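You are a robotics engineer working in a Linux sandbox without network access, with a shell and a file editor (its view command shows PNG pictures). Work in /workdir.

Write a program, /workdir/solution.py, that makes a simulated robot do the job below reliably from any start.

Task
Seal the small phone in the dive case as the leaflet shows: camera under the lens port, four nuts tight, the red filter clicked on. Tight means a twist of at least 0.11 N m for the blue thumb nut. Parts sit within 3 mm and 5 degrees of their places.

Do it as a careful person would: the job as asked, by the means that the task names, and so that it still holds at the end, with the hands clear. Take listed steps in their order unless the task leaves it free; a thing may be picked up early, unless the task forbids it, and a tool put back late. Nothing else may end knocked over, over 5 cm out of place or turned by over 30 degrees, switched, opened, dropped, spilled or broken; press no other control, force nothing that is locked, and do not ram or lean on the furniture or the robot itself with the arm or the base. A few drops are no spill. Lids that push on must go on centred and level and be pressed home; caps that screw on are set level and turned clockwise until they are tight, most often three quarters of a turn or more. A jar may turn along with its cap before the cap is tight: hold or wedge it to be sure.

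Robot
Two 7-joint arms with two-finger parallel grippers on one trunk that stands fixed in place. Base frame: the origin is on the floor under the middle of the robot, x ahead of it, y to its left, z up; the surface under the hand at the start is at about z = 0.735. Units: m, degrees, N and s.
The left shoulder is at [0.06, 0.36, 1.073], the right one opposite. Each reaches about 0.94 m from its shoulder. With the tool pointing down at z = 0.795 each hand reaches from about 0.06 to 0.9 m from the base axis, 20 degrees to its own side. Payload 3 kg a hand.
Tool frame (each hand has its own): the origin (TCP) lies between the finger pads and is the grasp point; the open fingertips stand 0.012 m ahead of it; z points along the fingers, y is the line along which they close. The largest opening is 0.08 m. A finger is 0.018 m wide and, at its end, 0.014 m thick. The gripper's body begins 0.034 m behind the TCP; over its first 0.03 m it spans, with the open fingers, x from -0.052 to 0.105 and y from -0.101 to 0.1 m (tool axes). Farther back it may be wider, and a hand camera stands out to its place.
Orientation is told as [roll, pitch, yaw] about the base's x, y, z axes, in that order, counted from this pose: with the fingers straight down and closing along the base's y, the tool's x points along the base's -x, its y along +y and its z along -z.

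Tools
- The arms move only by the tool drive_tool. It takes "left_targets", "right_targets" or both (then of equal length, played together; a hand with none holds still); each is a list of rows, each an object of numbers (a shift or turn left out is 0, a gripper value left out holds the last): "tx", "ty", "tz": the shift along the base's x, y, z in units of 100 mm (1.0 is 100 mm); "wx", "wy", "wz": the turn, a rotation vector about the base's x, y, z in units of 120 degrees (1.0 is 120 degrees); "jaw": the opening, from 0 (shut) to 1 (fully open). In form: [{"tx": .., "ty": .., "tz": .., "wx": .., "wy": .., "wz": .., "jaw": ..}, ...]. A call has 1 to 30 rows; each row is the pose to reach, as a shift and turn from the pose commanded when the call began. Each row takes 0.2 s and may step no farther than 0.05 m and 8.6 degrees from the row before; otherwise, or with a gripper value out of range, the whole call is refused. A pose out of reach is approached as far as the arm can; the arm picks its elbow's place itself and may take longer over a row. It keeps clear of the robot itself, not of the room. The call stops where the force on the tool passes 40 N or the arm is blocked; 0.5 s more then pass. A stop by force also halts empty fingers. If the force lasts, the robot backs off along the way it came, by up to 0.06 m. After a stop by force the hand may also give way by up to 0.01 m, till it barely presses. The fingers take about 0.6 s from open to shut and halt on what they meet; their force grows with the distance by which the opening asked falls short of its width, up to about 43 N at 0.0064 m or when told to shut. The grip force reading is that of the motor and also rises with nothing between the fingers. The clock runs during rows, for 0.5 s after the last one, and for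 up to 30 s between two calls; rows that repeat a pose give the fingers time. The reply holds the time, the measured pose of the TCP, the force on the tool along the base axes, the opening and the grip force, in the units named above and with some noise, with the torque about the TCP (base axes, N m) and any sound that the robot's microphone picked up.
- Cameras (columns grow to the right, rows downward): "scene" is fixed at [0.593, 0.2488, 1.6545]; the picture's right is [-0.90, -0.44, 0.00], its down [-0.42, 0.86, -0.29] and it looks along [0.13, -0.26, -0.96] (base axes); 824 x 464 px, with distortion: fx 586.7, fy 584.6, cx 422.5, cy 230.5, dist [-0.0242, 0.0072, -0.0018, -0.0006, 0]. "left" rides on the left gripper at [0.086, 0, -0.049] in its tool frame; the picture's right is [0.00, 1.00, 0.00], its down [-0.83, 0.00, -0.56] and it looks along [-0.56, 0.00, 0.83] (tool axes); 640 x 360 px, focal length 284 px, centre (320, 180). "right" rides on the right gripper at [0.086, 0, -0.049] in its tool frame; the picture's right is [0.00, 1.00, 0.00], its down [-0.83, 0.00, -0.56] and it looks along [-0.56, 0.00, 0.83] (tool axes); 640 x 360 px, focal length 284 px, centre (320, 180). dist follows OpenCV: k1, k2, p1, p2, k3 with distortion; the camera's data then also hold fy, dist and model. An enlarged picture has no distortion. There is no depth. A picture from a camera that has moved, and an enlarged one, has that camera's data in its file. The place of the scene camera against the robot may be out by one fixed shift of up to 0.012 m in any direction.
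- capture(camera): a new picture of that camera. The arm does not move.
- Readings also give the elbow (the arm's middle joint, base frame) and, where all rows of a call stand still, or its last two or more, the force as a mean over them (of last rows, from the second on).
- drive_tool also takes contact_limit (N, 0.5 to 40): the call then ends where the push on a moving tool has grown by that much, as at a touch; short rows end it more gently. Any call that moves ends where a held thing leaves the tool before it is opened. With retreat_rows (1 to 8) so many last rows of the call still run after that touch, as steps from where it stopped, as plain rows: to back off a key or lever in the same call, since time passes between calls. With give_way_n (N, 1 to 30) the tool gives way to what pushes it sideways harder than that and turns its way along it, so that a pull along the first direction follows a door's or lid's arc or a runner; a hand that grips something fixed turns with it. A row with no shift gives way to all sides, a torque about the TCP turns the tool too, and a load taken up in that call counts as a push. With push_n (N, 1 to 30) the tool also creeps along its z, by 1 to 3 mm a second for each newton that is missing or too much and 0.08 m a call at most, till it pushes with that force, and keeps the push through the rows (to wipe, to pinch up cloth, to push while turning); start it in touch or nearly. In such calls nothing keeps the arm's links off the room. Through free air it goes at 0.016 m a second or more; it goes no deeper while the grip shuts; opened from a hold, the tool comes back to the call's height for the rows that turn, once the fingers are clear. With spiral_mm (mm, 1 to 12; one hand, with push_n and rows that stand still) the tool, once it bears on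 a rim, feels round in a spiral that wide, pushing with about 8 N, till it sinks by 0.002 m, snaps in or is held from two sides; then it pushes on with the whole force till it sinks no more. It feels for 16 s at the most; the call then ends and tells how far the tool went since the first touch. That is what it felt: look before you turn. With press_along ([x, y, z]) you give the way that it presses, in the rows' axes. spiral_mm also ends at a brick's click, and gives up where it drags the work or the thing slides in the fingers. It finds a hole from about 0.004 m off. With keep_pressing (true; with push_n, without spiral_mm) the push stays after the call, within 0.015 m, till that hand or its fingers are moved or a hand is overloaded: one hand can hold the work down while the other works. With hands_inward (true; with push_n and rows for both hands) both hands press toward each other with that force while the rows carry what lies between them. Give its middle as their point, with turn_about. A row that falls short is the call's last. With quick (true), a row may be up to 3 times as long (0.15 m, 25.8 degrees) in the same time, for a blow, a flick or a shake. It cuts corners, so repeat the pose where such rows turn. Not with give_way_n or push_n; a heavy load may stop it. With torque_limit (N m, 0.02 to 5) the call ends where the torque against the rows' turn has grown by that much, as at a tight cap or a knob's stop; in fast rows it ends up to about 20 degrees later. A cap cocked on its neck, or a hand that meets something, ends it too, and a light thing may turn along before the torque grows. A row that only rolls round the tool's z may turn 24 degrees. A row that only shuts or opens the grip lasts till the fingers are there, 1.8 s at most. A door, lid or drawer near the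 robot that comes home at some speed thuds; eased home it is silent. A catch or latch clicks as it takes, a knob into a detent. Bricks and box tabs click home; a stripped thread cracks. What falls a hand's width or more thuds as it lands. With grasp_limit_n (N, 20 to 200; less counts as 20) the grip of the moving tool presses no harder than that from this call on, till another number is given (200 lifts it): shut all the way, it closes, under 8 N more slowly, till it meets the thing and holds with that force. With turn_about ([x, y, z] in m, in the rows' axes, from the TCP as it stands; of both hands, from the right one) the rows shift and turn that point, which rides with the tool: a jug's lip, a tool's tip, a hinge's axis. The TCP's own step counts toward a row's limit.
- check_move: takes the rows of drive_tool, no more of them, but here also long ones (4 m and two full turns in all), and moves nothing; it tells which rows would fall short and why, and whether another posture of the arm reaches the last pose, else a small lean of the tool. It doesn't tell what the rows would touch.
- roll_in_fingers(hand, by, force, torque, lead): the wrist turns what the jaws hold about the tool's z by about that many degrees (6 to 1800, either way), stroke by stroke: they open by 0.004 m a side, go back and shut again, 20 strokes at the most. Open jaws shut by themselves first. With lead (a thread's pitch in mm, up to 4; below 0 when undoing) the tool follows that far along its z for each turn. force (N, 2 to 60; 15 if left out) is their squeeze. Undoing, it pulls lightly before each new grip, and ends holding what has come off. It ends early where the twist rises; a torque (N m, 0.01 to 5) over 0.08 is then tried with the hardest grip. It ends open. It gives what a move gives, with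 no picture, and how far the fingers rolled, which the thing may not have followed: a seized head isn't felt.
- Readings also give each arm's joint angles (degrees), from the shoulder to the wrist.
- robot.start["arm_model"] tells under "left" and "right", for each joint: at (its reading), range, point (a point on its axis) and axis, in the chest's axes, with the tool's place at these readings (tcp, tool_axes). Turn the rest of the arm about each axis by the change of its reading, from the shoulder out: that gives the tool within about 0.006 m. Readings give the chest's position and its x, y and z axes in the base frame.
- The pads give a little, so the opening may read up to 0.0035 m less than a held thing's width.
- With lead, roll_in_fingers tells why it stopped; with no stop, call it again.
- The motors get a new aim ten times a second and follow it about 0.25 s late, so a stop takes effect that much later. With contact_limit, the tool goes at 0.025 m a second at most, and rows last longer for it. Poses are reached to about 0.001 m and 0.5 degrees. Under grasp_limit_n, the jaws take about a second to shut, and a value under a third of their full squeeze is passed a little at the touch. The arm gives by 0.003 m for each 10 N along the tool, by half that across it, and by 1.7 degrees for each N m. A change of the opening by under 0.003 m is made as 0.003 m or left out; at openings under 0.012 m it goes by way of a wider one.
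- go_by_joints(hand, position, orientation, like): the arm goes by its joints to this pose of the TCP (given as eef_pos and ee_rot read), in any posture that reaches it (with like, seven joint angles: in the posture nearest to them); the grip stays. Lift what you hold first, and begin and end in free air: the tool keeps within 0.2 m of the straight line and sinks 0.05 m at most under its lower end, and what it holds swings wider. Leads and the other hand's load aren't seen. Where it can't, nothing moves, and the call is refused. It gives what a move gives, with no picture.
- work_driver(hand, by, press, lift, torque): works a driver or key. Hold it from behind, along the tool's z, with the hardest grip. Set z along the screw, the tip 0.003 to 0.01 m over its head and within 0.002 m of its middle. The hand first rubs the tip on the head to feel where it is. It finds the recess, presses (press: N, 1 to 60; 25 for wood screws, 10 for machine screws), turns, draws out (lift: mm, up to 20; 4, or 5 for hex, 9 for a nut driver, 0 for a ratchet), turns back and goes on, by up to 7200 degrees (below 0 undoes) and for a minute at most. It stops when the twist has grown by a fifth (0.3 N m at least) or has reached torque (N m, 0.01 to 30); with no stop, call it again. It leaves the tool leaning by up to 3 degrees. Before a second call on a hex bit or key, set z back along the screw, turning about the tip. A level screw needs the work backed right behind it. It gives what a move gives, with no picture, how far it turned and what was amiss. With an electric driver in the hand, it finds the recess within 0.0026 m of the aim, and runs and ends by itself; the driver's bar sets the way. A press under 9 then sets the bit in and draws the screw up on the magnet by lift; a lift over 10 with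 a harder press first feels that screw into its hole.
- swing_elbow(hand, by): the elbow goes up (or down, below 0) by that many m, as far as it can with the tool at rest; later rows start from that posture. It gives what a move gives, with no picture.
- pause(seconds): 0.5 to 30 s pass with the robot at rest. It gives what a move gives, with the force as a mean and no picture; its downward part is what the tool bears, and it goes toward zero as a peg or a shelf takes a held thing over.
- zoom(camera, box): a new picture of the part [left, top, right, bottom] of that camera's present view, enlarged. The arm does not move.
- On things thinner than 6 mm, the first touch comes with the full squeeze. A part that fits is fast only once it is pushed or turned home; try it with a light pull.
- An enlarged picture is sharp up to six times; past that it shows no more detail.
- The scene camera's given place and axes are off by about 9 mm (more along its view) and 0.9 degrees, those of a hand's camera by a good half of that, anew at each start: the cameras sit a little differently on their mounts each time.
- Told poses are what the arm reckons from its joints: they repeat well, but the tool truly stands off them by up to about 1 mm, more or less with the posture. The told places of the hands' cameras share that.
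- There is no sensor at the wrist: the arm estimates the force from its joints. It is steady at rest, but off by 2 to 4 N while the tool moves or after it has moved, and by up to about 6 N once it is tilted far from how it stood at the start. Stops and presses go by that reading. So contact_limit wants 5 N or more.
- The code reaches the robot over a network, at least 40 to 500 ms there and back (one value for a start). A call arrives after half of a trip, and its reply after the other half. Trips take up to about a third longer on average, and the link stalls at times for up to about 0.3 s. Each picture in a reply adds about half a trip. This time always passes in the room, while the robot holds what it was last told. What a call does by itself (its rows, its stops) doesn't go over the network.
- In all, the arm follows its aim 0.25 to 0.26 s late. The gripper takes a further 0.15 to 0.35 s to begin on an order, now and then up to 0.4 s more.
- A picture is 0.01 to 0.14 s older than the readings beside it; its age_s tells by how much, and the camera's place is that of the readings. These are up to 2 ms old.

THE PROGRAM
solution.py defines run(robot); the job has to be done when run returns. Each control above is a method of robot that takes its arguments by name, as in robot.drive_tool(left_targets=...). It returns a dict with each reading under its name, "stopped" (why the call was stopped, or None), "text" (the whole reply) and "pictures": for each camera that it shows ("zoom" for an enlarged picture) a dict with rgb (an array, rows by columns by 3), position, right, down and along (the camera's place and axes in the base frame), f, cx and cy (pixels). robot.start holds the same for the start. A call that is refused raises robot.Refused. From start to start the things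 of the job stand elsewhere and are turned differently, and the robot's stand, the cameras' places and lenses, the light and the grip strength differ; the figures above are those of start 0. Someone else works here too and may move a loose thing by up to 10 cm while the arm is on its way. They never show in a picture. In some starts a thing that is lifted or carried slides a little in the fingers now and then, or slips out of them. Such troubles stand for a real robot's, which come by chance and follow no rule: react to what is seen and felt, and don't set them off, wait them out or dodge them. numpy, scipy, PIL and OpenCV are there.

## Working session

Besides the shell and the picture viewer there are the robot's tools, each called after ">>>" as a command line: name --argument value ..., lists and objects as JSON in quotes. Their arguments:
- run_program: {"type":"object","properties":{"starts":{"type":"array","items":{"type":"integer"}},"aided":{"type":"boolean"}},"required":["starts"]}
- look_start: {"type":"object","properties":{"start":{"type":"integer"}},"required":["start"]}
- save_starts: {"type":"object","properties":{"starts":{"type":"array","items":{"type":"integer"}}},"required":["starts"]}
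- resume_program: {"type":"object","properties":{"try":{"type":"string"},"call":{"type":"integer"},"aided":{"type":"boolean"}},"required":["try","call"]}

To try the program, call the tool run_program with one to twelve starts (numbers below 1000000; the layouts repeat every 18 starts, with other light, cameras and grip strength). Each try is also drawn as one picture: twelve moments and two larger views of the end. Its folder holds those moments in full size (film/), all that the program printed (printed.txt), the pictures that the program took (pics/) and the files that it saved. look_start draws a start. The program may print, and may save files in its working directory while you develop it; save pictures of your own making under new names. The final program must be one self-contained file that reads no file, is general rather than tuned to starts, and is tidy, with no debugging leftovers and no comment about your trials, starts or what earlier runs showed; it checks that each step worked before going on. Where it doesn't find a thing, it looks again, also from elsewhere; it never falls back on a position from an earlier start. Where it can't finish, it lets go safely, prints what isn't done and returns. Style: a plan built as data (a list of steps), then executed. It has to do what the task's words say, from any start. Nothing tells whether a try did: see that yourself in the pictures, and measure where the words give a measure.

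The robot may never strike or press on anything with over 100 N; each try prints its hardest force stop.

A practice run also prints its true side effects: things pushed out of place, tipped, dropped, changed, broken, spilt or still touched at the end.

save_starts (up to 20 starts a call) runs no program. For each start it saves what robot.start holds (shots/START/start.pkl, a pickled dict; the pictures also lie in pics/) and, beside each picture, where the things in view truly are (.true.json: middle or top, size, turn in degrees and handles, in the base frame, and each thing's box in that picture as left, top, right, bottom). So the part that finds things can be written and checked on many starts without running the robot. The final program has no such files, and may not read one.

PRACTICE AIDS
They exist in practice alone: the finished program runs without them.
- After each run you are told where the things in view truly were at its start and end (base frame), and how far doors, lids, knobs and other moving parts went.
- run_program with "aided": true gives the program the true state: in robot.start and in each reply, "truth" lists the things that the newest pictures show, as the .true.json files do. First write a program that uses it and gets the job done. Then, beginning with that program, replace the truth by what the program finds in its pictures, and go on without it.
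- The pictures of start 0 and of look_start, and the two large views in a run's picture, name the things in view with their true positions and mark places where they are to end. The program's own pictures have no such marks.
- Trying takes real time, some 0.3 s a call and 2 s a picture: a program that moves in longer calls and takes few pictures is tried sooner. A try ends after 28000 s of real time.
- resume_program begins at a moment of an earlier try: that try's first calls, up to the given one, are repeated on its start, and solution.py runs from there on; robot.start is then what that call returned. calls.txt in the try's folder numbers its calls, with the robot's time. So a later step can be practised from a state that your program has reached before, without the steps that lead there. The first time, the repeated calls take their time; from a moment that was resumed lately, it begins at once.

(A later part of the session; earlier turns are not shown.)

```bash
cd /workdir && ls && ls runs | tail -5 && wc src/*.py && cat src/a_geo.py src/b_shapes.py
```

```text
pics
runs
shots
solution.py
src
start0
w
033_start27
033_start30
033_start33
033_start35
034_start13
  150   569  4064 src/a_geo.py
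  144  1146  7655 src/b_shapes.py
  204  1303 10498 src/c_vision.py
  222  1208 10445 src/d_arm.py
  124   790  6233 src/e_bench.py
  499  2950 24880 src/f_job.py
 1343  7966 63775 total
"""Seal a small phone in its dive case: phone, lid, four thumb nuts, red filter.

Lengths are in metres and poses are 4 x 4 matrices in the base frame. The shapes of the parts are
given in millimetres: x runs toward the camera end and z up. The steps are listed in PLAN.
"""
from collections import namedtuple
from heapq import heappop, heappush
from itertools import islice, product

import cv2
import numpy as np
from scipy.ndimage import gaussian_filter1d
from scipy.optimize import least_squares
from scipy.spatial.transform import Rotation

MM = 1e-3
DEG = np.pi / 180
UP = np.array([0.0, 0.0, 1.0])


class Setback(Exception):
    """A step did not work this time."""


# ---------------------------------------------------------------------------------- geometry

def unit(v):
    return v / max(np.linalg.norm(v), 1e-12)


def dist(a, b):
    return float(np.linalg.norm(np.subtract(a, b)))


def wrap(degrees):
    return (degrees + 180) % 360 - 180


def nearest_heading(heading, to):
    """Of a heading and its opposite, the one nearer to another."""
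    return to + wrap(2 * (heading - to)) / 2


def turn(rotvec):
    return Rotation.from_rotvec(rotvec).as_matrix()


def rotvec(R):
    return Rotation.from_matrix(R).as_rotvec()


def pose(p=(0, 0, 0), R=None):
    T = np.eye(4)
    T[:3, 3] = p
    if R is not None:
        T[:3, :3] = R
    return T


def level(p=(0, 0, 0), yaw=0.0):
    return pose(p, turn(UP * yaw * DEG))


def pitched(degrees):
    return pose(R=turn([0, degrees * DEG, 0]))


def inverse(T):
    return pose(-T[:3, :3].T @ T[:3, 3], T[:3, :3].T)


def place(T, points):
    return np.asarray(points) @ T[:3, :3].T + T[:3, 3]


def nudged(T, x):
    """T shifted by x[:3] and turned by x[3:], both in its own axes."""
    return T @ pose(x[:3], turn(x[3:6]))


def shifted(T, shift):
    return pose(T[:3, 3] + shift, T[:3, :3])


def apart(S, T):
    """The distance between two poses, seen from above."""
    return dist(S[:2, 3], T[:2, 3])


def bearing(v):
    return float(np.arctan2(v[1], v[0]) / DEG)


def yaw_of(T):
    return bearing(T[:, 0])


def angle(a, b):
    return float(np.arccos(np.clip(unit(a) @ unit(b), -1, 1)) / DEG)


def tilt_of(T):
    """The angle between a pose's z axis and the vertical, whichever way the axis points."""
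    return float(np.arccos(min(abs(T[2, 2]), 1)) / DEG)


def swing(a, b):
    """The rotation vector of the smallest turn from direction a to direction b."""
    return unit(np.cross(a, b)) * angle(a, b) * DEG


def levelled(T, within):
    """T set exactly upright if it is tilted by no more than so many degrees."""
    return level(T[:3, 3], yaw_of(T)) if tilt_of(T) <= within else T


def meet(origins, directions):
    """The point nearest to several lines."""
    across = [np.eye(3) - np.outer(unit(d), unit(d)) for d in directions]
    return np.linalg.solve(sum(across), sum(A @ p for A, p in zip(across, origins)))


def cheapest(options, surcharge):
    """Yields options by their cost plus a surcharge, which is worked out only where it matters."""
    queue = sorted((option.cost, False, k) for k, option in enumerate(options))
    while queue and queue[0][0] < np.inf:
        cost, charged, k = heappop(queue)
        if charged:
            yield options[k]
        else:
            heappush(queue, (cost + surcharge(options[k]), True, k))


def spread(shift, tilt):
    """By how much a pose may be off: millimetres along and degrees about its x, y and z."""
    return np.r_[np.multiply(shift, MM), np.multiply(tilt, DEG)]


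def solve(residuals, spreads, scale, x, rounds):
    """Robust least squares. Each unknown is drawn toward 0 and may stray by about its spread."""
    stiffness = 1 / np.square(spreads)
    for _ in range(rounds):
        r = residuals(x) / scale
        J = np.stack([(residuals(x + d) / scale - r) / 1e-6 for d in 1e-6 * np.eye(len(x))], 1)
        w = 1 / (1 + r * r)
        x = x - np.linalg.solve(J.T @ (w[:, None] * J) + np.diag(stiffness),
                                J.T @ (w * r) + stiffness * x)
    return x


# ------------------------------------------------------------------------------------ shapes

def grid(xs, ys, zs):
    return np.array(list(product(xs, ys, zs))) * MM


def at(x, z):
    return np.array([x, 0, z]) * MM


def disc(radius, z, x=0.0):
    t = np.arange(36) * 10 * DEG
    return np.c_[x + radius * np.cos(t), radius * np.sin(t), np.full(len(t), z)] * MM


def plate(length, width, radius, z, x=0.0):
    """A rectangle with rounded corners."""
    return np.array([(x + a * (length / 2 - radius + radius * np.cos(t)),
                      b * (width / 2 - radius + radius * np.sin(t)), z)
                     for a, b, t in product((1, -1), (1, -1), np.linspace(0, np.pi / 2, 6))]) * MM


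def stack(*rings):
    return np.vstack(rings)


def knob(radius, height, bevel=0.8):
    """A bevelled cylinder about its own middle."""
    return stack(*[disc(r, side * z) for side in (1, -1)
                   for r, z in ((radius, height / 2 - bevel), (radius - bevel, height / 2))])


TOOL_DOWN = np.diag([-1.0, 1.0, -1.0])
TIP = 12 * MM
HAND = stack(grid((-20, 20), np.linspace(-104, 104, 11), (-34, -90)),
             grid((-53, -36), (-18, 0, 18), (-46, -85)),
             grid((75, 105), (-20, 0, 20), (-42, -85)),
             grid((-50, 50), (-50, 50), (-130, -250)))
FINGER = stack(*[grid((-half, 0, half), (0, thick / 2, thick), [z])
                 for z, half, thick in ((12, 9, 14), (2, 9, 15), (-8, 9, 16), (-34, 11, 27))])


def fingers(gap):
    """Points on both fingers, in the tool frame."""
    finger = FINGER + [0, gap / 2, 0]
    return finger, finger * [1, -1, 1]


def tool(p=(0, 0, 0), yaw=0.0, lean=(0, 0, 0)):
    """A tool pose: fingers down, turned by yaw degrees, then leaned by a rotation vector."""
    return pose(p, turn(lean) @ turn(UP * yaw * DEG) @ TOOL_DOWN)


def backed(T, by):
    """A tool pose drawn back along the fingers."""
    return T @ pose([0, 0, -by])


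# An edge is the outline of a convex shape. The colour grows (RISES) or fades (FALLS) outward
# across the outline, or the outline is a dark LINE. A kind's most striking edge comes first.
Edge = namedtuple("Edge", "corners colour contrast")
RISES, FALLS, LINE = 1, -1, 0
# A solid is an upright block with rounded corners, to keep the hand clear of.
Solid = namedtuple("Solid", "x y length width radius low high")
# A grip is the pose of a tool whose fingers close on the middle of a part's sides. With a final
# grip the part can be assembled; any other only serves to lay it down better.
Grip = namedtuple("Grip", "frame width cost final")
# A patch is the coloured area by which a part is spotted.
Patch = namedtuple("Patch", "colour middle length width")
# Bites are how far the fingertips may pass a grip's middle, the best first. Lies are the turns
# that a part's patch does not tell apart.
Kind = namedtuple("Kind", "name body opaque patch edges solids grips bites lies round",
                  defaults=[[level(), level(yaw=180)], False])
# A seat is a part's place in the housing. The part is aimed at it from hover above it, feels its
# way over the last depth, and is let go with the fingers at opening. A part that is upside down
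# comes to rest at the height inverted.
Seat = namedtuple("Seat", "name kind place depth hover opening inverted", defaults=[np.inf])


def grips(places, yaws, width, cost=0.0, final=True):
    return [Grip(tool(at(x, z), yaw), width * MM, cost, final) for (x, z), yaw in product(places, yaws)]


def round_kind(name, colour, absorbed, diameter, height):
    body = knob(diameter / 2 - 0.15, height)
    by_rim = grips([(0, 0)], range(0, 360, 15), diameter)
    by_faces = [Grip(pose(R=turn([side * 90 * DEG, 0, 0])) @ pitched(spin), height * MM, 4.0, False)
                for side, spin in product((1, -1), (0, 180))]
    lies = [level()] + [level(yaw=yaw) @ pitched(tilt) for tilt, step in ((30, 60), (90, 30))
                        for yaw in range(0, 6 * step, step)]
    return Kind(name, body, [body], Patch(colour, at(0, 0), diameter, diameter), [Edge(body, absorbed, RISES)],
                [Solid(0, 0, diameter, diameter, diameter / 2, -height / 2, height / 2)],
                by_rim + by_faces, (3.5, 2, 0.5, -1), lies, True)


STUDS = [(73, 38), (-73, -38), (-73, 38), (73, -38)]
FLOOR = 4
CASE_BODY = stack(plate(166, 100, 11.4, 0), plate(166, 100, 11.4, 15))
CASE_RIM = [Edge(stack(plate(166, 100, 11.4, 1), plate(166, 100, 11.4, 15)), "yellow", FALLS),
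            Edge(plate(129, 95.1, 8.1, 16), "light", LINE)]
CASE_FLOOR = [Edge(plate(81.7, 51.5, 3.9, 4.1, x=-14.15), "yellow", RISES),
              Edge(disc(6.5, 4.1, x=46.85), "yellow", RISES)]
CASE = Kind("housing", CASE_BODY, [CASE_BODY], Patch("yellow", at(0, 10), 166, 100), CASE_RIM + CASE_FLOOR,
            [Solid(0, 0, 166, 100, 11, 0, 4)]
            + [solid for s in (1, -1) for solid in (Solid(s * 72.5, 0, 21, 100, 0, 0, 16),
                                                    Solid(0, s * 47.5, 144, 5, 0, 0, 16),
                                                    Solid(s * 77, 0, 42, 56, 0, 0, 8.5))]
            + [Solid(x, y, 10, 10, 5, 0, 30) for x, y in STUDS],
            grips([(72.5, 14), (-72.5, 14)], (90, -90), 21, final=False), (4, 2.5, 1))
FILLED_CASE = CASE._replace(edges=CASE_RIM, lies=[level()])
CLOSED_CASE = FILLED_CASE._replace(patch=Patch("yellow", at(-12, 29), 50, 16))
PHONE_BODY = stack(plate(118, 56, 8, 0), plate(118, 56, 8, 9))
PHONE = Kind("phone", PHONE_BODY, [PHONE_BODY], Patch("teal", at(0, 9), 115, 53),
             [Edge(plate(114.8, 52.8, 6.5, 9), "teal", FALLS), Edge(disc(7.2, 9.1, x=44), "teal", RISES)],
             [Solid(0, 0, 118, 56, 8, 0, 9)],
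             grips([(0, 4.5)], (0, 180), 56) + grips([(18, 4.5), (-18, 4.5)], (0, 180), 56, 2.0, False), (3, 1.5, 0))
HANDLE = stack(*[plate(49.7 - cut, 15.5 - cut, 3 - cut / 2, z, x=-12)
                 for z, cut in ((6.8, 0), (15.2, 0), (16.7, 0.8), (17.8, 3), (18.2, 5.8))])
PORT = stack(disc(13.95, 5.5, x=44.1), disc(13.95, 15, x=44.1))
LID = Kind("lid", stack(plate(166, 100, 11, 0), plate(166, 100, 11, 5)), [HANDLE, PORT], Patch("yellow", at(-12, 13), 50, 16),
           [Edge(HANDLE, "yellow", FALLS), Edge(PORT, "light", RISES), Edge(disc(10.2, 15.3, x=44.1), "light", FALLS)],
           [Solid(0, 0, 166, 100, 11, 0, 5), Solid(-12, 0, 50, 16, 3, 0, 18), Solid(44, 0, 28, 28, 14, 0, 15)],
           grips([(-3, 11.5)], [180], 15.5) + grips([(-3, 11.5)], [0], 15.5, final=False), (4, 2.5, 1))
NUT = round_kind("nut", "blue", "red light", 18, 11)
FILTER = round_kind("filter", "red", "green light", 35, 13)
PHONE_SEAT = Seat("phone", PHONE, (0, 0, FLOOR), 12, 35, 59)
LID_SEAT = Seat("lid", LID, (0, 0, 16), 14, 28, 32)
NUT_SEATS = [Seat(f"nut {k}", NUT, (x, y, 31.2), 4.5, 45, 28, 26.4) for k, (x, y) in enumerate(STUDS, 1)]
FILTER_SEAT = Seat("filter", FILTER, (44.1, 0, 31.3), 12, 45, 42, 37)
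THREAD, NUT_DOWN, FILTER_DOWN = 0.8, 26.4, 29.9
BOARD_DEPTH, BOARD_WIDTH, BOARD_HEIGHT = 270, 520, 6
BOARD_BODY = grid((-BOARD_DEPTH / 2, BOARD_DEPTH / 2), (-BOARD_WIDTH / 2, BOARD_WIDTH / 2), (0, BOARD_HEIGHT))
BOARD_SOLID = Solid(0, 0, BOARD_DEPTH + 3, BOARD_WIDTH + 3, 0, -50, BOARD_HEIGHT - 0.5)


def distance_to(solids, T, points):
    """How near the points come to the solids of a thing at pose T."""
    u, v, w = (place(inverse(T), points) / MM).T
    x, y, length, width, radius, low, high = np.array(solids, float).T[..., None]
    q = np.stack([abs(u - x) - length / 2 + radius, abs(v - y) - width / 2 + radius])
    beside = np.linalg.norm(np.maximum(q, 0), axis=0) + np.minimum(q.max(0), 0) - radius
    return float(np.maximum(beside, np.maximum(low - w, w - high)).min()) * MM
```

```bash
cd /workdir && cat src/c_vision.py
```

```text
# ------------------------------------------------------------------------------------ vision

PICTURE = np.array([640, 360])
COLOURS = {
    "yellow": lambda r, g, b: np.minimum(r, g) - b,
    "teal": lambda r, g, b: np.minimum(g, b) - r - abs(g - b),
    "blue": lambda r, g, b: b - np.maximum(r, g),
    "red": lambda r, g, b: r - np.maximum(g, b) - abs(g - b),
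}
LIGHTS = {"light": (1 / 3, 1 / 3, 1 / 3), "red light": (1, 0, 0), "green light": (0, 1, 0)}
VIVID = 0.09
Fit = namedtuple("Fit", "pose quality mount")


class Shot:
    """A picture from a hand's camera, with the camera's place. blind masks the fingers and the border."""

    def __init__(self, picture, arm):
        self.rgb = picture["rgb"].astype(np.float32)
        self.f, self.centre = picture["f"], np.array([picture["cx"], picture["cy"]]) - 0.5
        axes = np.stack([picture[k] for k in ("right", "down", "along")], 1)
        self.told = pose(picture["position"], Rotation.from_matrix(axes).as_matrix())
        self.mount, self.eye = arm.mount, nudged(self.told, arm.mount)
        self.channels = {}
        self.blind = np.ones(self.rgb.shape[:2], np.uint8)
        self.blind[3:-3, 3:-3] = 0
        for finger in fingers(arm.gap):
            self.hide(place(arm.tcp, finger))

    def project(self, points, eye=None):
        eye = self.eye if eye is None else eye
        d = (np.asarray(points) - eye[:3, 3]) @ eye[:3, :3]
        return d[..., :2] / np.maximum(d[..., 2:], 5 * MM) * self.f + self.centre

    def on_height(self, pixels, z):
        """Where the pixels' rays meet the level plane at z."""
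        d = np.c_[(pixels - self.centre) / self.f, np.ones(len(pixels))] @ self.eye[:3, :3].T
        return self.eye[:3, 3] + d * (z - self.eye[2, 3]) / np.minimum(d[:, 2:], -0.02)

    def scale(self, point):
        """Pixels to the metre at a point."""
        return self.f / dist(self.eye[:3, 3], point)

    def channel(self, colour):
        if colour not in self.channels:
            self.channels[colour] = (np.log(self.rgb @ np.float32(LIGHTS[colour]) + 20) / 3 if colour in LIGHTS else
                                     np.maximum(COLOURS[colour](*self.rgb.transpose(2, 0, 1)), 0) / (self.rgb.sum(2) + 60))
        return self.channels[colour]

    def vivid(self, colour):
        """The mask of a colour, without specks."""
        mask = (self.channel(colour) > VIVID).astype(np.uint8)
        return mask & cv2.dilate(cv2.erode(mask, np.ones((2, 2))), np.ones((5, 5)))

    def cover(self, points):
        """The mask of a convex shape."""
        corners = np.clip(self.project(points), -2e4, 2e4).round().astype(np.int32)
        return cv2.fillConvexPoly(np.zeros_like(self.blind), cv2.convexHull(corners), 1)

    def hide(self, points):
        self.blind |= self.cover(points)

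    def shows(self, pixels):
        return sample(self.blind, pixels[None], 1)[0] == 0


def sample(image, pixels, outside):
    pixels = pixels.astype(np.float32)
    return cv2.remap(image, pixels[..., 0], pixels[..., 1], cv2.INTER_LINEAR, borderValue=outside)


def grown(mask, pixels):
    return (cv2.distanceTransform(1 - mask, cv2.DIST_L2, 3) <= pixels).astype(np.uint8)


def hull_of(mask):
    return cv2.convexHull(cv2.findNonZero(mask)).reshape(-1, 2).astype(float)


def patches(shot, patch, z):
    """The level pose, on the plane at z, of each whole area that has a patch's colour and about its size."""
    mask = shot.vivid(patch.colour)
    scale = shot.scale(shot.on_height(PICTURE[None] / 2, z)[0])
    count, labels, stats, _ = cv2.connectedComponentsWithStats(grown(mask, patch.length / 25 * MM * scale))
    found = []
    for k in 1 + np.argsort(-stats[1:, cv2.CC_STAT_AREA])[:30]:
        hull = hull_of(mask * (labels == k))
        (x, y), sides, heading = cv2.minAreaRect((shot.on_height(hull, z)[:, :2] / MM).astype(np.float32))
        fits = all(0.55 * size < side < 1.2 * size + 16 for side, size in zip(sorted(sides), (patch.width, patch.length)))
        if fits and shot.shows(hull + 2 * np.sign(hull - hull.mean(0))).all():
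            found.append(level([x * MM, y * MM, z], heading + 90 * (sides[0] < sides[1])))
    return found


def outline(shot, T, corners, eye):
    """Points along a convex shape's outline in a picture, and the outward normals there."""
    u = shot.project(place(T, corners), eye)
    a = cv2.convexHull(u.astype(np.float32), returnPoints=False).ravel()
    b = np.roll(a, -1)
    length = np.maximum(np.linalg.norm(u[b] - u[a], axis=1), 1e-9)
    run = np.r_[0, np.cumsum(length)]
    s = np.linspace(0, run[-1], int(np.clip(run[-1] / 7, 16, 300)), endpoint=False)
    k = np.searchsorted(run, s, "right") - 1
    t = ((s - run[k]) / length[k])[:, None]
    normals = (u[b] - u[a])[k][:, ::-1] * [1, -1] / length[k, None]
    normals *= np.sign(((u[a][k] - u.mean(0)) * normals).sum(1))[:, None]
    return corners[a[k]] * (1 - t) + corners[b[k]] * t, normals


def find_edge(image, pixels, normals, reach, contrast):
    """How far along each normal the edge lies, and whether there is one. Of a fading colour's
    strong edges the outermost counts."""
    s = np.arange(-reach - 6, reach + 6.1, 0.5)
    line = pixels[:, None] + s[None, :, None] * normals[:, None]
    aside = normals[:, None, ::-1] * [1.5, -1.5]
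    profile = sum(sample(image, line + k * aside, np.nan) for k in (-1, 0, 1)) / 3
    if contrast == LINE:
        response = 12 * gaussian_filter1d(profile, 3, axis=1, order=2, truncate=3.5)
    else:
        response = 5 * contrast * gaussian_filter1d(profile, 2, axis=1, order=1)
    response, s = np.nan_to_num(response[:, 11:-11]), s[11:-11]
    inner = response[:, 1:-1]
    peaks = (inner >= response[:, :-2]) & (inner >= response[:, 2:])
    strong = peaks & (inner >= (0.6 if contrast == FALLS else 1) * (inner * peaks).max(1, keepdims=True))
    i = (strong * np.arange(1, len(s) - 1)).argmax(1) + 1
    a, b, c = (response[np.arange(len(i)), i + k] for k in (-1, 0, 1))
    offset = s[i] + 0.5 * np.clip(0.5 * (a - c) / np.minimum(a - 2 * b + c, -1e-9), -1, 1)
    return offset, (b >= a) & (b >= c) & (b > 0.02)


def fit_edges(shots, edges, T, spreads, reach):
    """Fits a shape's edges to the pictures, searching within reach at first and then ever nearer.

    The quality is the least share of an edge that is found where the pose puts it. With twelve
    spreads, the last six let the mount of the camera that took the pictures be fitted as well.
    """
    def eyes(x):
        return [shot.eye if len(x) == 6 else nudged(shot.told, shot.mount + x[6:]) for shot in shots]

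    def residuals(x):
        at, eye = nudged(T, x), eyes(x)
        return np.concatenate([((shots[i].project(place(at, points), eye[i]) - seen) * normals).sum(1)
                               for i, points, seen, normals in matches])

    x = np.zeros(len(spreads))
    for reach in np.geomspace(reach, 0.5 * MM, 3 + int(np.log2(reach / MM))):
        at, matches, owners, scales, in_view = nudged(T, x), [], [], [], np.zeros(len(edges))
        for (i, eye), (k, edge) in product(enumerate(eyes(x)), enumerate(edges[:1] if reach > 5 * MM else edges)):
            points, normals = outline(shots[i], at, edge.corners, eye)
            pixels = shots[i].project(place(at, points), eye)
            scale = shots[i].scale(place(at, edge.corners.mean(0)))
            span = int(np.clip(reach * scale, 3, 80))
            offset, found = find_edge(shots[i].channel(edge.colour), pixels, normals, span, edge.contrast)
            seen, visible = pixels + offset[:, None] * normals, shots[i].shows(pixels)
            found &= visible & shots[i].shows(seen)
            matches.append((i, points[found], seen[found], normals[found]))
            owners += [k] * found.sum()
            scales += [max(0.7, span / 6, 0.18 * MM * scale)] * found.sum()
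            in_view[k] += visible.sum()
        if len(owners) < 15:
            return Fit(T, 0.0, shots[0].mount)
        x = solve(residuals, spreads, np.array(scales), x, 4)
    close = np.bincount(np.array(owners)[abs(residuals(x)) < 2.5 * np.array(scales)], minlength=len(edges))
    shares = (close / np.maximum(in_view, 1))[in_view >= min(12, in_view.max())]
    return Fit(nudged(T, x), shares.min(), shots[0].mount + (x[6:] if len(x) > 6 else 0))


def find_part(shots, kind, guess, spreads):
    """Fits a part that lies near a guess, trying the ways in which it may lie."""
    mark = kind.patch.middle
    middle, heading, sightings = place(guess, mark), yaw_of(guess), []
    for shot in shots:
        seen = sorted(patches(shot, kind.patch, middle[2]), key=lambda T: dist(T[:3, 3], middle))
        sightings += [(shot.eye[:3, 3], T) for T in seen[:1] if dist(T[:3, 3], middle) < 35 * MM]
    if sightings:
        middle, heading = sightings[0][1][:3, 3], nearest_heading(yaw_of(sightings[0][1]), heading)
    if len(sightings) > 1:
        middle = meet([eye for eye, _ in sightings], [T[:3, 3] - eye for eye, T in sightings])
    fits = [fit_edges(shots, kind.edges, level(middle, heading) @ lie @ pose(-mark), spreads,
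                      (4 if kind.round else 10) * MM) for lie in kind.lies]
    return max(fits, key=lambda fit: fit.quality + 0.03 * (fit is fits[0]))


def find_board(shots, z):
    """The pose of the grey board: the place where its outline best matches the pictures' contrasts."""
    cell = 4 * MM
    xs, ys = np.arange(0.3, 1.1, cell), np.arange(-0.65, 0.65, cell)
    plane = np.stack(np.meshgrid(xs, ys, [z + BOARD_HEIGHT / 2 * MM], indexing="ij"), -1)[:, :, 0]
    slopes = 0
    for shot in shots:
        light = sample(np.where(shot.blind, np.nan, shot.channel("light")), shot.project(plane), np.nan)
        slopes += np.clip(np.nan_to_num(np.gradient(cv2.GaussianBlur(light, (5, 5), 1.2))), -0.01, 0.01)
    places = []
    for yaw in np.arange(-18, 18.1, 1.5):
        corners = place(level(yaw=yaw), BOARD_BODY)[:, 1::-1] / cell + 80
        shape = cv2.fillConvexPoly(np.ones((161, 161), np.float32), cv2.convexHull(corners.round().astype(np.int32)), 0)
        match = sum(cv2.filter2D(slope, -1, kernel, borderType=cv2.BORDER_CONSTANT)
                    for slope, kernel in zip(slopes, np.gradient(shape)))
        i, j = np.unravel_index(match.argmax(), match.shape)
        places.append((match.max(), level([xs[i], ys[j], z], yaw)))
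    rough = max(places, key=lambda entry: entry[0])[1]
    return fit_edges(shots, [Edge(BOARD_BODY, "light", RISES)], rough, spread((9, 9, 0.01), (0.01, 0.01, 2)), 8 * MM)
```

```bash
cd /workdir && cat src/d_arm.py; cat w/build.py; cat w/ed.py
```

```text
# -------------------------------------------------------------------------------------- arms

CAMERA = pose([0.086, 0, -0.049], np.array([[0, -0.8264, -0.5631], [1, 0, 0], [0, -0.5631, 0.8264]]))
FOCAL = 283.9
WIDEST = 80 * MM


class Link:
    """The robot and its newest readings."""

    def __init__(self, robot):
        self.robot, self.readings = robot, robot.start

    def call(self, control, **arguments):
        try:
            reply = getattr(self.robot, control)(**arguments)
        except self.robot.Refused as refusal:
            raise Setback(f"{control} was refused: {refusal}") from refusal
        if "left_eef_pos" in reply:
            self.readings = reply
        return reply


class Arm:
    """One arm with its camera.

    aim is the pose last commanded and mount the camera's mounting error. load is the thing in
    the fingers and held that thing's pose in the tool frame.
    """

    def __init__(self, link, side):
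        self.link, self.side = link, side
        self.sign = 1 if side == "left" else -1
        self.model = {name: np.array(value) for name, value in link.robot.start["arm_model"][side].items()}
        self.chest = pose(link.readings["chest position"], np.transpose(link.readings["chest axes"]))
        self.shoulder = place(self.chest, self.model["point"][0])
        self.home = tool([0.42, 0.36 * self.sign, 1.0])
        self.aim, self.mount = self.tcp, np.zeros(6)
        self.load = self.held = None

    def reading(self, name):
        return np.array(self.link.readings[f"{self.side}_{name}"])

    @property
    def tcp(self):
        R = Rotation.from_euler("xyz", self.reading("ee_rot"), degrees=True).as_matrix()
        return pose(self.reading("eef_pos"), R @ TOOL_DOWN)

    @property
    def gap(self):
        return float(self.reading("finger_gap"))

    def extent(self, T):
        """Points round the hand and its load, with the tool at a pose."""
        load = [place(self.held, self.load.kind.body)] if self.load else []
        return place(T, stack(HAND, *fingers(self.gap), *load))

    def easy_yaw(self, T):
        """The yaw in the middle of the wrist's range at a place."""
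        return bearing(T[:3, 3] - self.shoulder) - 45 * self.sign

    def yaw(self, T):
        """The yaw of a tool pose without its lean, counted the way round that the wrist can take."""
        easy = self.easy_yaw(T)
        return easy + wrap(yaw_of(turn(swing(T[:3, 2], -UP)) @ T[:3, :3] @ TOOL_DOWN) - easy)

    def stretch(self, T):
        """The distance from the shoulder to the wrist at a tool pose."""
        v = place(T, [0, 0, -0.207]) - self.shoulder
        along = v @ T[:3, 2]
        return float(np.hypot(np.sqrt(max(v @ v - along ** 2, 0)) - 0.088, along))

    def strain(self, T):
        """The cost of a tool pose: 0 with the arm at ease, infinite beyond its reach."""
        stretch = self.stretch(T)
        if not 0.21 < stretch < 0.712:
            return np.inf
        twist = abs(self.yaw(T) - self.easy_yaw(T))
        return np.inf if twist > 135 else max(stretch - 0.66, 0) / 0.03 + max(twist - 80, 0) / 50

    def forward(self, angles):
        """The tool pose at some joint angles."""
        T, model = self.chest, self.model
        for R, point in zip(turn(model["axis"] * (angles - model["at"])[:, None] * DEG), model["point"]):
            T = T @ pose(point - R @ point, R)
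        return T @ pose(model["tcp"], model["tool_axes"].T)

    def posture(self, goal, like):
        """The joint angles that reach a pose and lie nearest to given ones."""
        def errors(angles):
            E = inverse(goal) @ self.forward(angles)
            return np.r_[E[:3, 3] / MM, rotvec(E[:3, :3]) / (0.2 * DEG), (angles - like) / 100]

        low, high = self.model["range"].T + [[2], [-2]]
        return least_squares(errors, np.clip(like, low + 1, high - 1), bounds=(low, high), max_nfev=60).x

    def easy_posture(self, goal):
        """The joint angles that reach a pose with the elbow on top."""
        heading = bearing(goal[:3, 3] - self.shoulder)
        return self.posture(goal, [-self.sign * heading, 20, 0, 115, 0, 45, self.sign * (self.yaw(goal) - heading)])

    def stops(self, goal, legs, raised):
        """The postures that divide a way into legs. At each the tool is on the straight line, raised
        if need be, and the joints have turned evenly toward the goal's easy posture."""
        postures = np.linspace(self.reading("joint angles"), self.easy_posture(goal), legs + 1)
        for angles, point in zip(postures[1:-1], np.linspace(self.aim[:3, 3], goal[:3, 3], legs + 1)[1:-1]):
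            angles[:] = self.posture(raised(pose(point, self.forward(angles)[:3, :3])), angles)
        return postures

    def sweep(self, postures):
        """The tool poses passed in gliding through the postures."""
        return np.array([self.forward(angles) for leg in zip(postures, postures[1:]) for angles in np.linspace(*leg, 10)])

    def route(self, goals, step):
        """Evenly spaced poses along straight lines through the goals."""
        poses = [self.aim]
        for goal in goals:
            start = poses[-1]
            shift, swept = (goal - start)[:3, 3], rotvec(goal[:3, :3] @ start[:3, :3].T)
            count = int(max(np.linalg.norm(shift) / step, np.linalg.norm(swept) / (8.4 * DEG))) + 1
            poses += [pose(start[:3, 3] + t * shift, turn(t * swept) @ start[:3, :3])
                      for t in np.arange(1, count + 1) / count]
        return poses[1:]

    def rows(self, poses, gap=None):
        rows = []
        for T in poses:
            move = np.r_[(T[:3, 3] - self.aim[:3, 3]) * 10, rotvec(T[:3, :3] @ self.aim[:3, :3].T) / (120 * DEG)]
            rows.append(dict(zip(("tx", "ty", "tz", "wx", "wy", "wz"), move.tolist())))
            if gap is not None:
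                rows[-1]["jaw"] = float(np.clip(gap / WIDEST, 0, 1))
        return {f"{self.side}_targets": rows}

    def can_reach(self, goal):
        if dist(self.forward(self.easy_posture(goal)), goal) > 3 * MM:
            return False
        text = self.link.call("check_move", **self.rows([goal]))["text"]
        return "fall short" not in text or "another posture" in text

    def check_load(self):
        if self.load:
            self.load.pose = self.tcp @ self.held
            if self.gap < 5 * MM:
                thing, self.load = self.load, None
                raise Setback(f"the {thing.kind.name} slipped out of the fingers")

    def follow(self, poses, gap=None, **options):
        """Drives through the poses; gives why the arm stopped short, or None."""
        for k in range(0, len(poses), 20):
            part = poses[k:k + 20]
            reply = self.link.call("drive_tool", **self.rows(part, gap), **options)
            short = reply["stopped"] or ("out of reach" if "out of reach" in reply["text"] else None)
            self.aim = self.tcp if short or "push_n" in options else part[-1]
            self.check_load()
            if short:
                return short
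        return None

    def move(self, *goals, step=12 * MM, gap=None):
        poses = self.route(goals, step)
        short = self.follow(poses + poses[-1:], gap)
        if short:
            raise Setback(f"the {self.side} arm stopped: {short}")

    def glide(self, goal, angles):
        """Goes by the joints to a pose, in the posture nearest to some angles."""
        orientation = Rotation.from_matrix(goal[:3, :3] @ TOOL_DOWN).as_euler("xyz", degrees=True)
        reply = self.link.call("go_by_joints", hand=self.side, position=goal[:3, 3].tolist(),
                               orientation=orientation.tolist(), like=angles.tolist())
        self.aim = self.tcp if reply["stopped"] else goal
        self.check_load()
        if reply["stopped"]:
            raise Setback(f"the {self.side} arm stopped: {reply['stopped']}")

    def settle(self, goal):
        """Moves to a near pose and trims the aim if the tool comes to rest too far off it."""
        self.move(goal, step=8 * MM)
        error = goal[:3, 3] - self.tcp[:3, 3]
        if np.linalg.norm(error[:2]) > 0.6 * MM:
            self.move(shifted(self.aim, 0.7 * error))

    def feel(self, shift, force):
        """Moves straight on until it meets so many newtons; gives how far it fell short."""
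        start, way = self.aim, unit(shift)
        if not self.follow(self.route([shifted(start, shift)], 1.5 * MM), contact_limit=force):
            return 0.0
        gone = (self.tcp - start)[:3, 3] @ way
        self.aim = shifted(start, way * gone)
        return float(np.linalg.norm(shift) - gone)

    def press(self, force, **options):
        """Pushes along the fingers with so many newtons; gives what was heard."""
        self.follow([self.aim] * 7, push_n=force, **options)
        return self.link.readings.get("heard") or ""

    def jaws(self, gap, **options):
        self.follow([self.aim] * 2, gap, **options)

    def roll(self, degrees, squeeze, torque, lead):
        """Turns the thing between the fingers clockwise; gives how far, and whether it met the torque."""
        reply = self.link.call("roll_in_fingers", hand=self.side, by=float(degrees), force=squeeze,
                               torque=torque, lead=lead)
        self.aim = self.tcp
        if reply["stopped"] and "twist" not in reply["stopped"]:
            raise Setback(f"turning stopped: {reply['stopped']}")
        return reply["fingers rolled"], bool(reply["stopped"])

    def look(self, points=None, margin=0.0):
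        """A picture, enlarged to take in just the points and a margin round them if there are any."""
        if points is not None:
            d = place(inverse(nudged(self.tcp @ CAMERA, self.mount)), points)
            depth = np.maximum(d[:, 2:], 5 * MM)
            low, high = (np.clip(pick((d[:, :2] + side * margin) / depth, 0) * FOCAL + PICTURE / 2, 0, PICTURE)
                         for pick, side in ((np.min, -1), (np.max, 1)))
            size = PICTURE * max(((high - low) / PICTURE).max(), 1 / 6)
            if size[0] < 0.9 * PICTURE[0]:
                corner = np.clip((low + high - size) / 2, 0, PICTURE - size)
                reply = self.link.call("zoom", camera=self.side, box=np.r_[corner, corner + size].tolist())
                return Shot(reply["pictures"]["zoom"], self)
        return Shot(self.link.call("capture", camera=self.side)["pictures"][self.side], self)


"""build.py [final] [stop=K] [resume=RUN:K] [extra=file]"""
import sys,glob,base64,re
s=''.join(open(f).read() for f in sorted(glob.glob('/workdir/src/*.py')))
o=dict(a.split('=') if '=' in a else (a,1) for a in sys.argv[1:])
if 'final' not in o:
    s+=open('/workdir/w/log.py').read()
    import pickle; s+=f"MODEL={pickle.load(open('/workdir/shots/0/start.pkl','rb'))['arm_model']!r}\n"
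    if 'stop' in o: s+=f"STOP={o['stop']}\n"
    if 'resume' in o:
        r,k=o['resume'].split(':'); d=glob.glob(f'/workdir/runs/{r}*')[0]
        s+=f"RESUME=({k},{base64.b64encode(open(f'{d}/state{k}.pkl','rb').read())!r})\n"
        print(d,[l for l in open(d+'/log.txt') if f'== {k} ' in l])
    if 'extra' in o: s+=open(o['extra']).read()
open('/workdir/solution.py','w').write(s)
compile(s,'solution.py','exec')
def sub(f,a,b):
    s=open(f).read(); assert s.count(a)==1,(f,a,s.count(a)); open(f,'w').write(s.replace(a,b))
G='src/a_geo.py';J='src/f_job.py';B='src/e_bench.py';S='src/b_shapes.py';V='src/c_vision.py';A='src/d_arm.py';LOG='w/log.py'
```

```bash
cd /workdir && cat src/e_bench.py
```

```text
# ------------------------------------------------------------------------------------- bench

# Places in the board's frame. Things are set down on the board or on the table before it
# (x from, x to, half width, height). The leaflet stands behind the board and leans back.
SURFACES = [(-130, 130, 255, BOARD_HEIGHT), (-355, -142, 280, 0)]
LEAFLET_FOOT, LEAFLET_SLOPE = 150 * MM, 1.4
TALLEST = 45 * MM
ROUGHLY = spread((4, 4, 4), (0.2, 0.2, 3))


class Thing:
    """A part. Once it is assembled, seated is its pose in the housing's frame."""

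    def __init__(self, kind, T):
        self.kind, self.pose, self.seated = kind, T, None

    @property
    def body(self):
        return place(self.pose, self.kind.body)


class Bench:
    """What is known of the table, the board and the parts. misses are places where a part was sought in vain."""

    def __init__(self):
        self.table, self.board, self.case = 0.735, None, None
        self.loose, self.assembled, self.misses = [], {}, []

    @property
    def things(self):
        for thing in self.assembled.values():
            thing.pose = self.case.pose @ thing.seated
        return [self.case, *self.assembled.values(), *self.loose]

    def sightings(self, shots, kind):
        """The poses at which the pictures show things of a kind round the board, the likeliest first."""
        z = self.table + BOARD_HEIGHT * MM + kind.patch.middle[2] - kind.body[:, 2].min()
        groups = []
        for T in (T for shot in shots for T in patches(shot, kind.patch, z)):
            x, y, _ = place(inverse(self.board), T[:3, 3]) / MM
            near = [group for group in groups if apart(group[0], T) < (15 + kind.patch.width / 5) * MM]
            if near:
                near[0].append(T)
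            elif -400 < x < 180 and abs(y) < 400:
                groups.append([T])
        groups.sort(key=lambda group: 3 * self.doubt(group[0]) - len(group))
        return [level(np.mean([T[:3, 3] for T in group], 0), yaw_of(group[0])) @ pose(-kind.patch.middle)
                for group in groups]

    def doubt(self, T):
        return sum(apart(T, miss) < 25 * MM for miss in self.misses)

    def spot_case(self, shots):
        """Keeps the housing's pose unless the pictures show its outline better elsewhere."""
        seen = self.sightings(shots, self.case.kind if self.case else CASE)[:4]
        if self.case is None:
            if not seen:
                raise Setback("the housing is not to be seen")
            self.case = Thing(CASE, seen[0])
        case, mark = self.case, self.case.kind.patch.middle
        guesses = [case.pose] + [level(place(T, mark), nearest_heading(yaw_of(T), yaw_of(case.pose))) @ pose(-mark)
                                 for T in seen]
        case.pose = max(guesses, key=lambda T: fit_edges(shots, CASE_RIM[:1], T, ROUGHLY, 8 * MM).quality
                        + 0.05 * (T is case.pose))

    def note(self, shots):
        """Notes where the pictures show the board and the parts. A part that they miss stays where it was."""
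        board = find_board(shots, self.table)
        if board.quality > 0.22:
            self.board = levelled(board.pose, 5)
        if self.board is None:
            raise Setback("the board is not to be seen")
        self.spot_case(shots)
        fixed = [thing for thing in self.things if thing.seated is not None]
        for kind in (PHONE, LID, NUT, FILTER):
            same = [thing for thing in fixed if thing.kind is kind]
            seen = [T for T in self.sightings(shots, kind) if all(apart(T, thing.pose) > 22 * MM for thing in same)]
            seen = seen if kind is NUT else seen[:1 - len(same)]
            if seen:
                self.loose = [thing for thing in self.loose if thing.kind is not kind] + [Thing(kind, T) for T in seen]

    def choose(self, kind, T):
        """The loose thing of a kind to take next: the one nearest to a pose."""
        things = [thing for thing in self.loose if thing.kind is kind]
        if not things:
            raise Setback(f"no loose {kind.name} is to be seen")
        return min(things, key=lambda thing: 0.2 * self.doubt(thing.pose) + apart(thing.pose, T))

    def support(self, points):
        """The height of the surface that lies under all of the points, or None."""
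        x, y, _ = (place(inverse(self.board), points) / MM).T
        return next((self.table + height * MM for near, far, half, height in SURFACES
                     if near < x.min() and x.max() < far and abs(y).max() < half), None)

    def spots(self):
        return place(self.board, grid(range(-330, 100, 20), range(-240, 241, 30), [0]))

    def leaflet_height(self, points):
        return self.table + (place(inverse(self.board), points)[:, 0] - LEAFLET_FOOT) * LEAFLET_SLOPE

    def rise(self, points, margin=0.0):
        """By how much the points must be raised to pass over everything with a margin."""
        tops = self.table + TALLEST
        if self.board is not None:
            tops = np.maximum(self.leaflet_height(points), tops)
        return max(float((tops + margin - points[:, 2]).max()), 0.0)

    def hazard(self, T, opening, ignore=None):
        """The cost of the open hand's nearness to things at a pose: infinite if it would touch one."""
        points = place(T, stack(HAND, *fingers(opening)))
        margin = np.r_[np.full(len(HAND), 2 * MM), np.zeros(2 * len(FINGER))]
        points[:, 2] -= margin
        gaps = np.array([points[:, 2].min() - self.table, distance_to([BOARD_SOLID], self.board, points)]
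                        + [distance_to(thing.kind.solids, thing.pose, points) for thing in self.things if thing is not ignore])
        overhang = max((self.leaflet_height(points) - points[:, 2])[:len(HAND)].max(), 0)
        return np.inf if gaps.min() < 0.7 * MM else float(2 * np.exp(-gaps / (3 * MM)).sum() + overhang / (10 * MM))

    def room(self, thing, T):
        """The distance from a thing at a pose to the nearest other thing."""
        return min(min(distance_to(other.kind.solids, other.pose, place(T, thing.kind.body) + UP * 3 * MM),
                       distance_to(thing.kind.solids, T, other.body))
                   for other in self.things if other is not thing)
```

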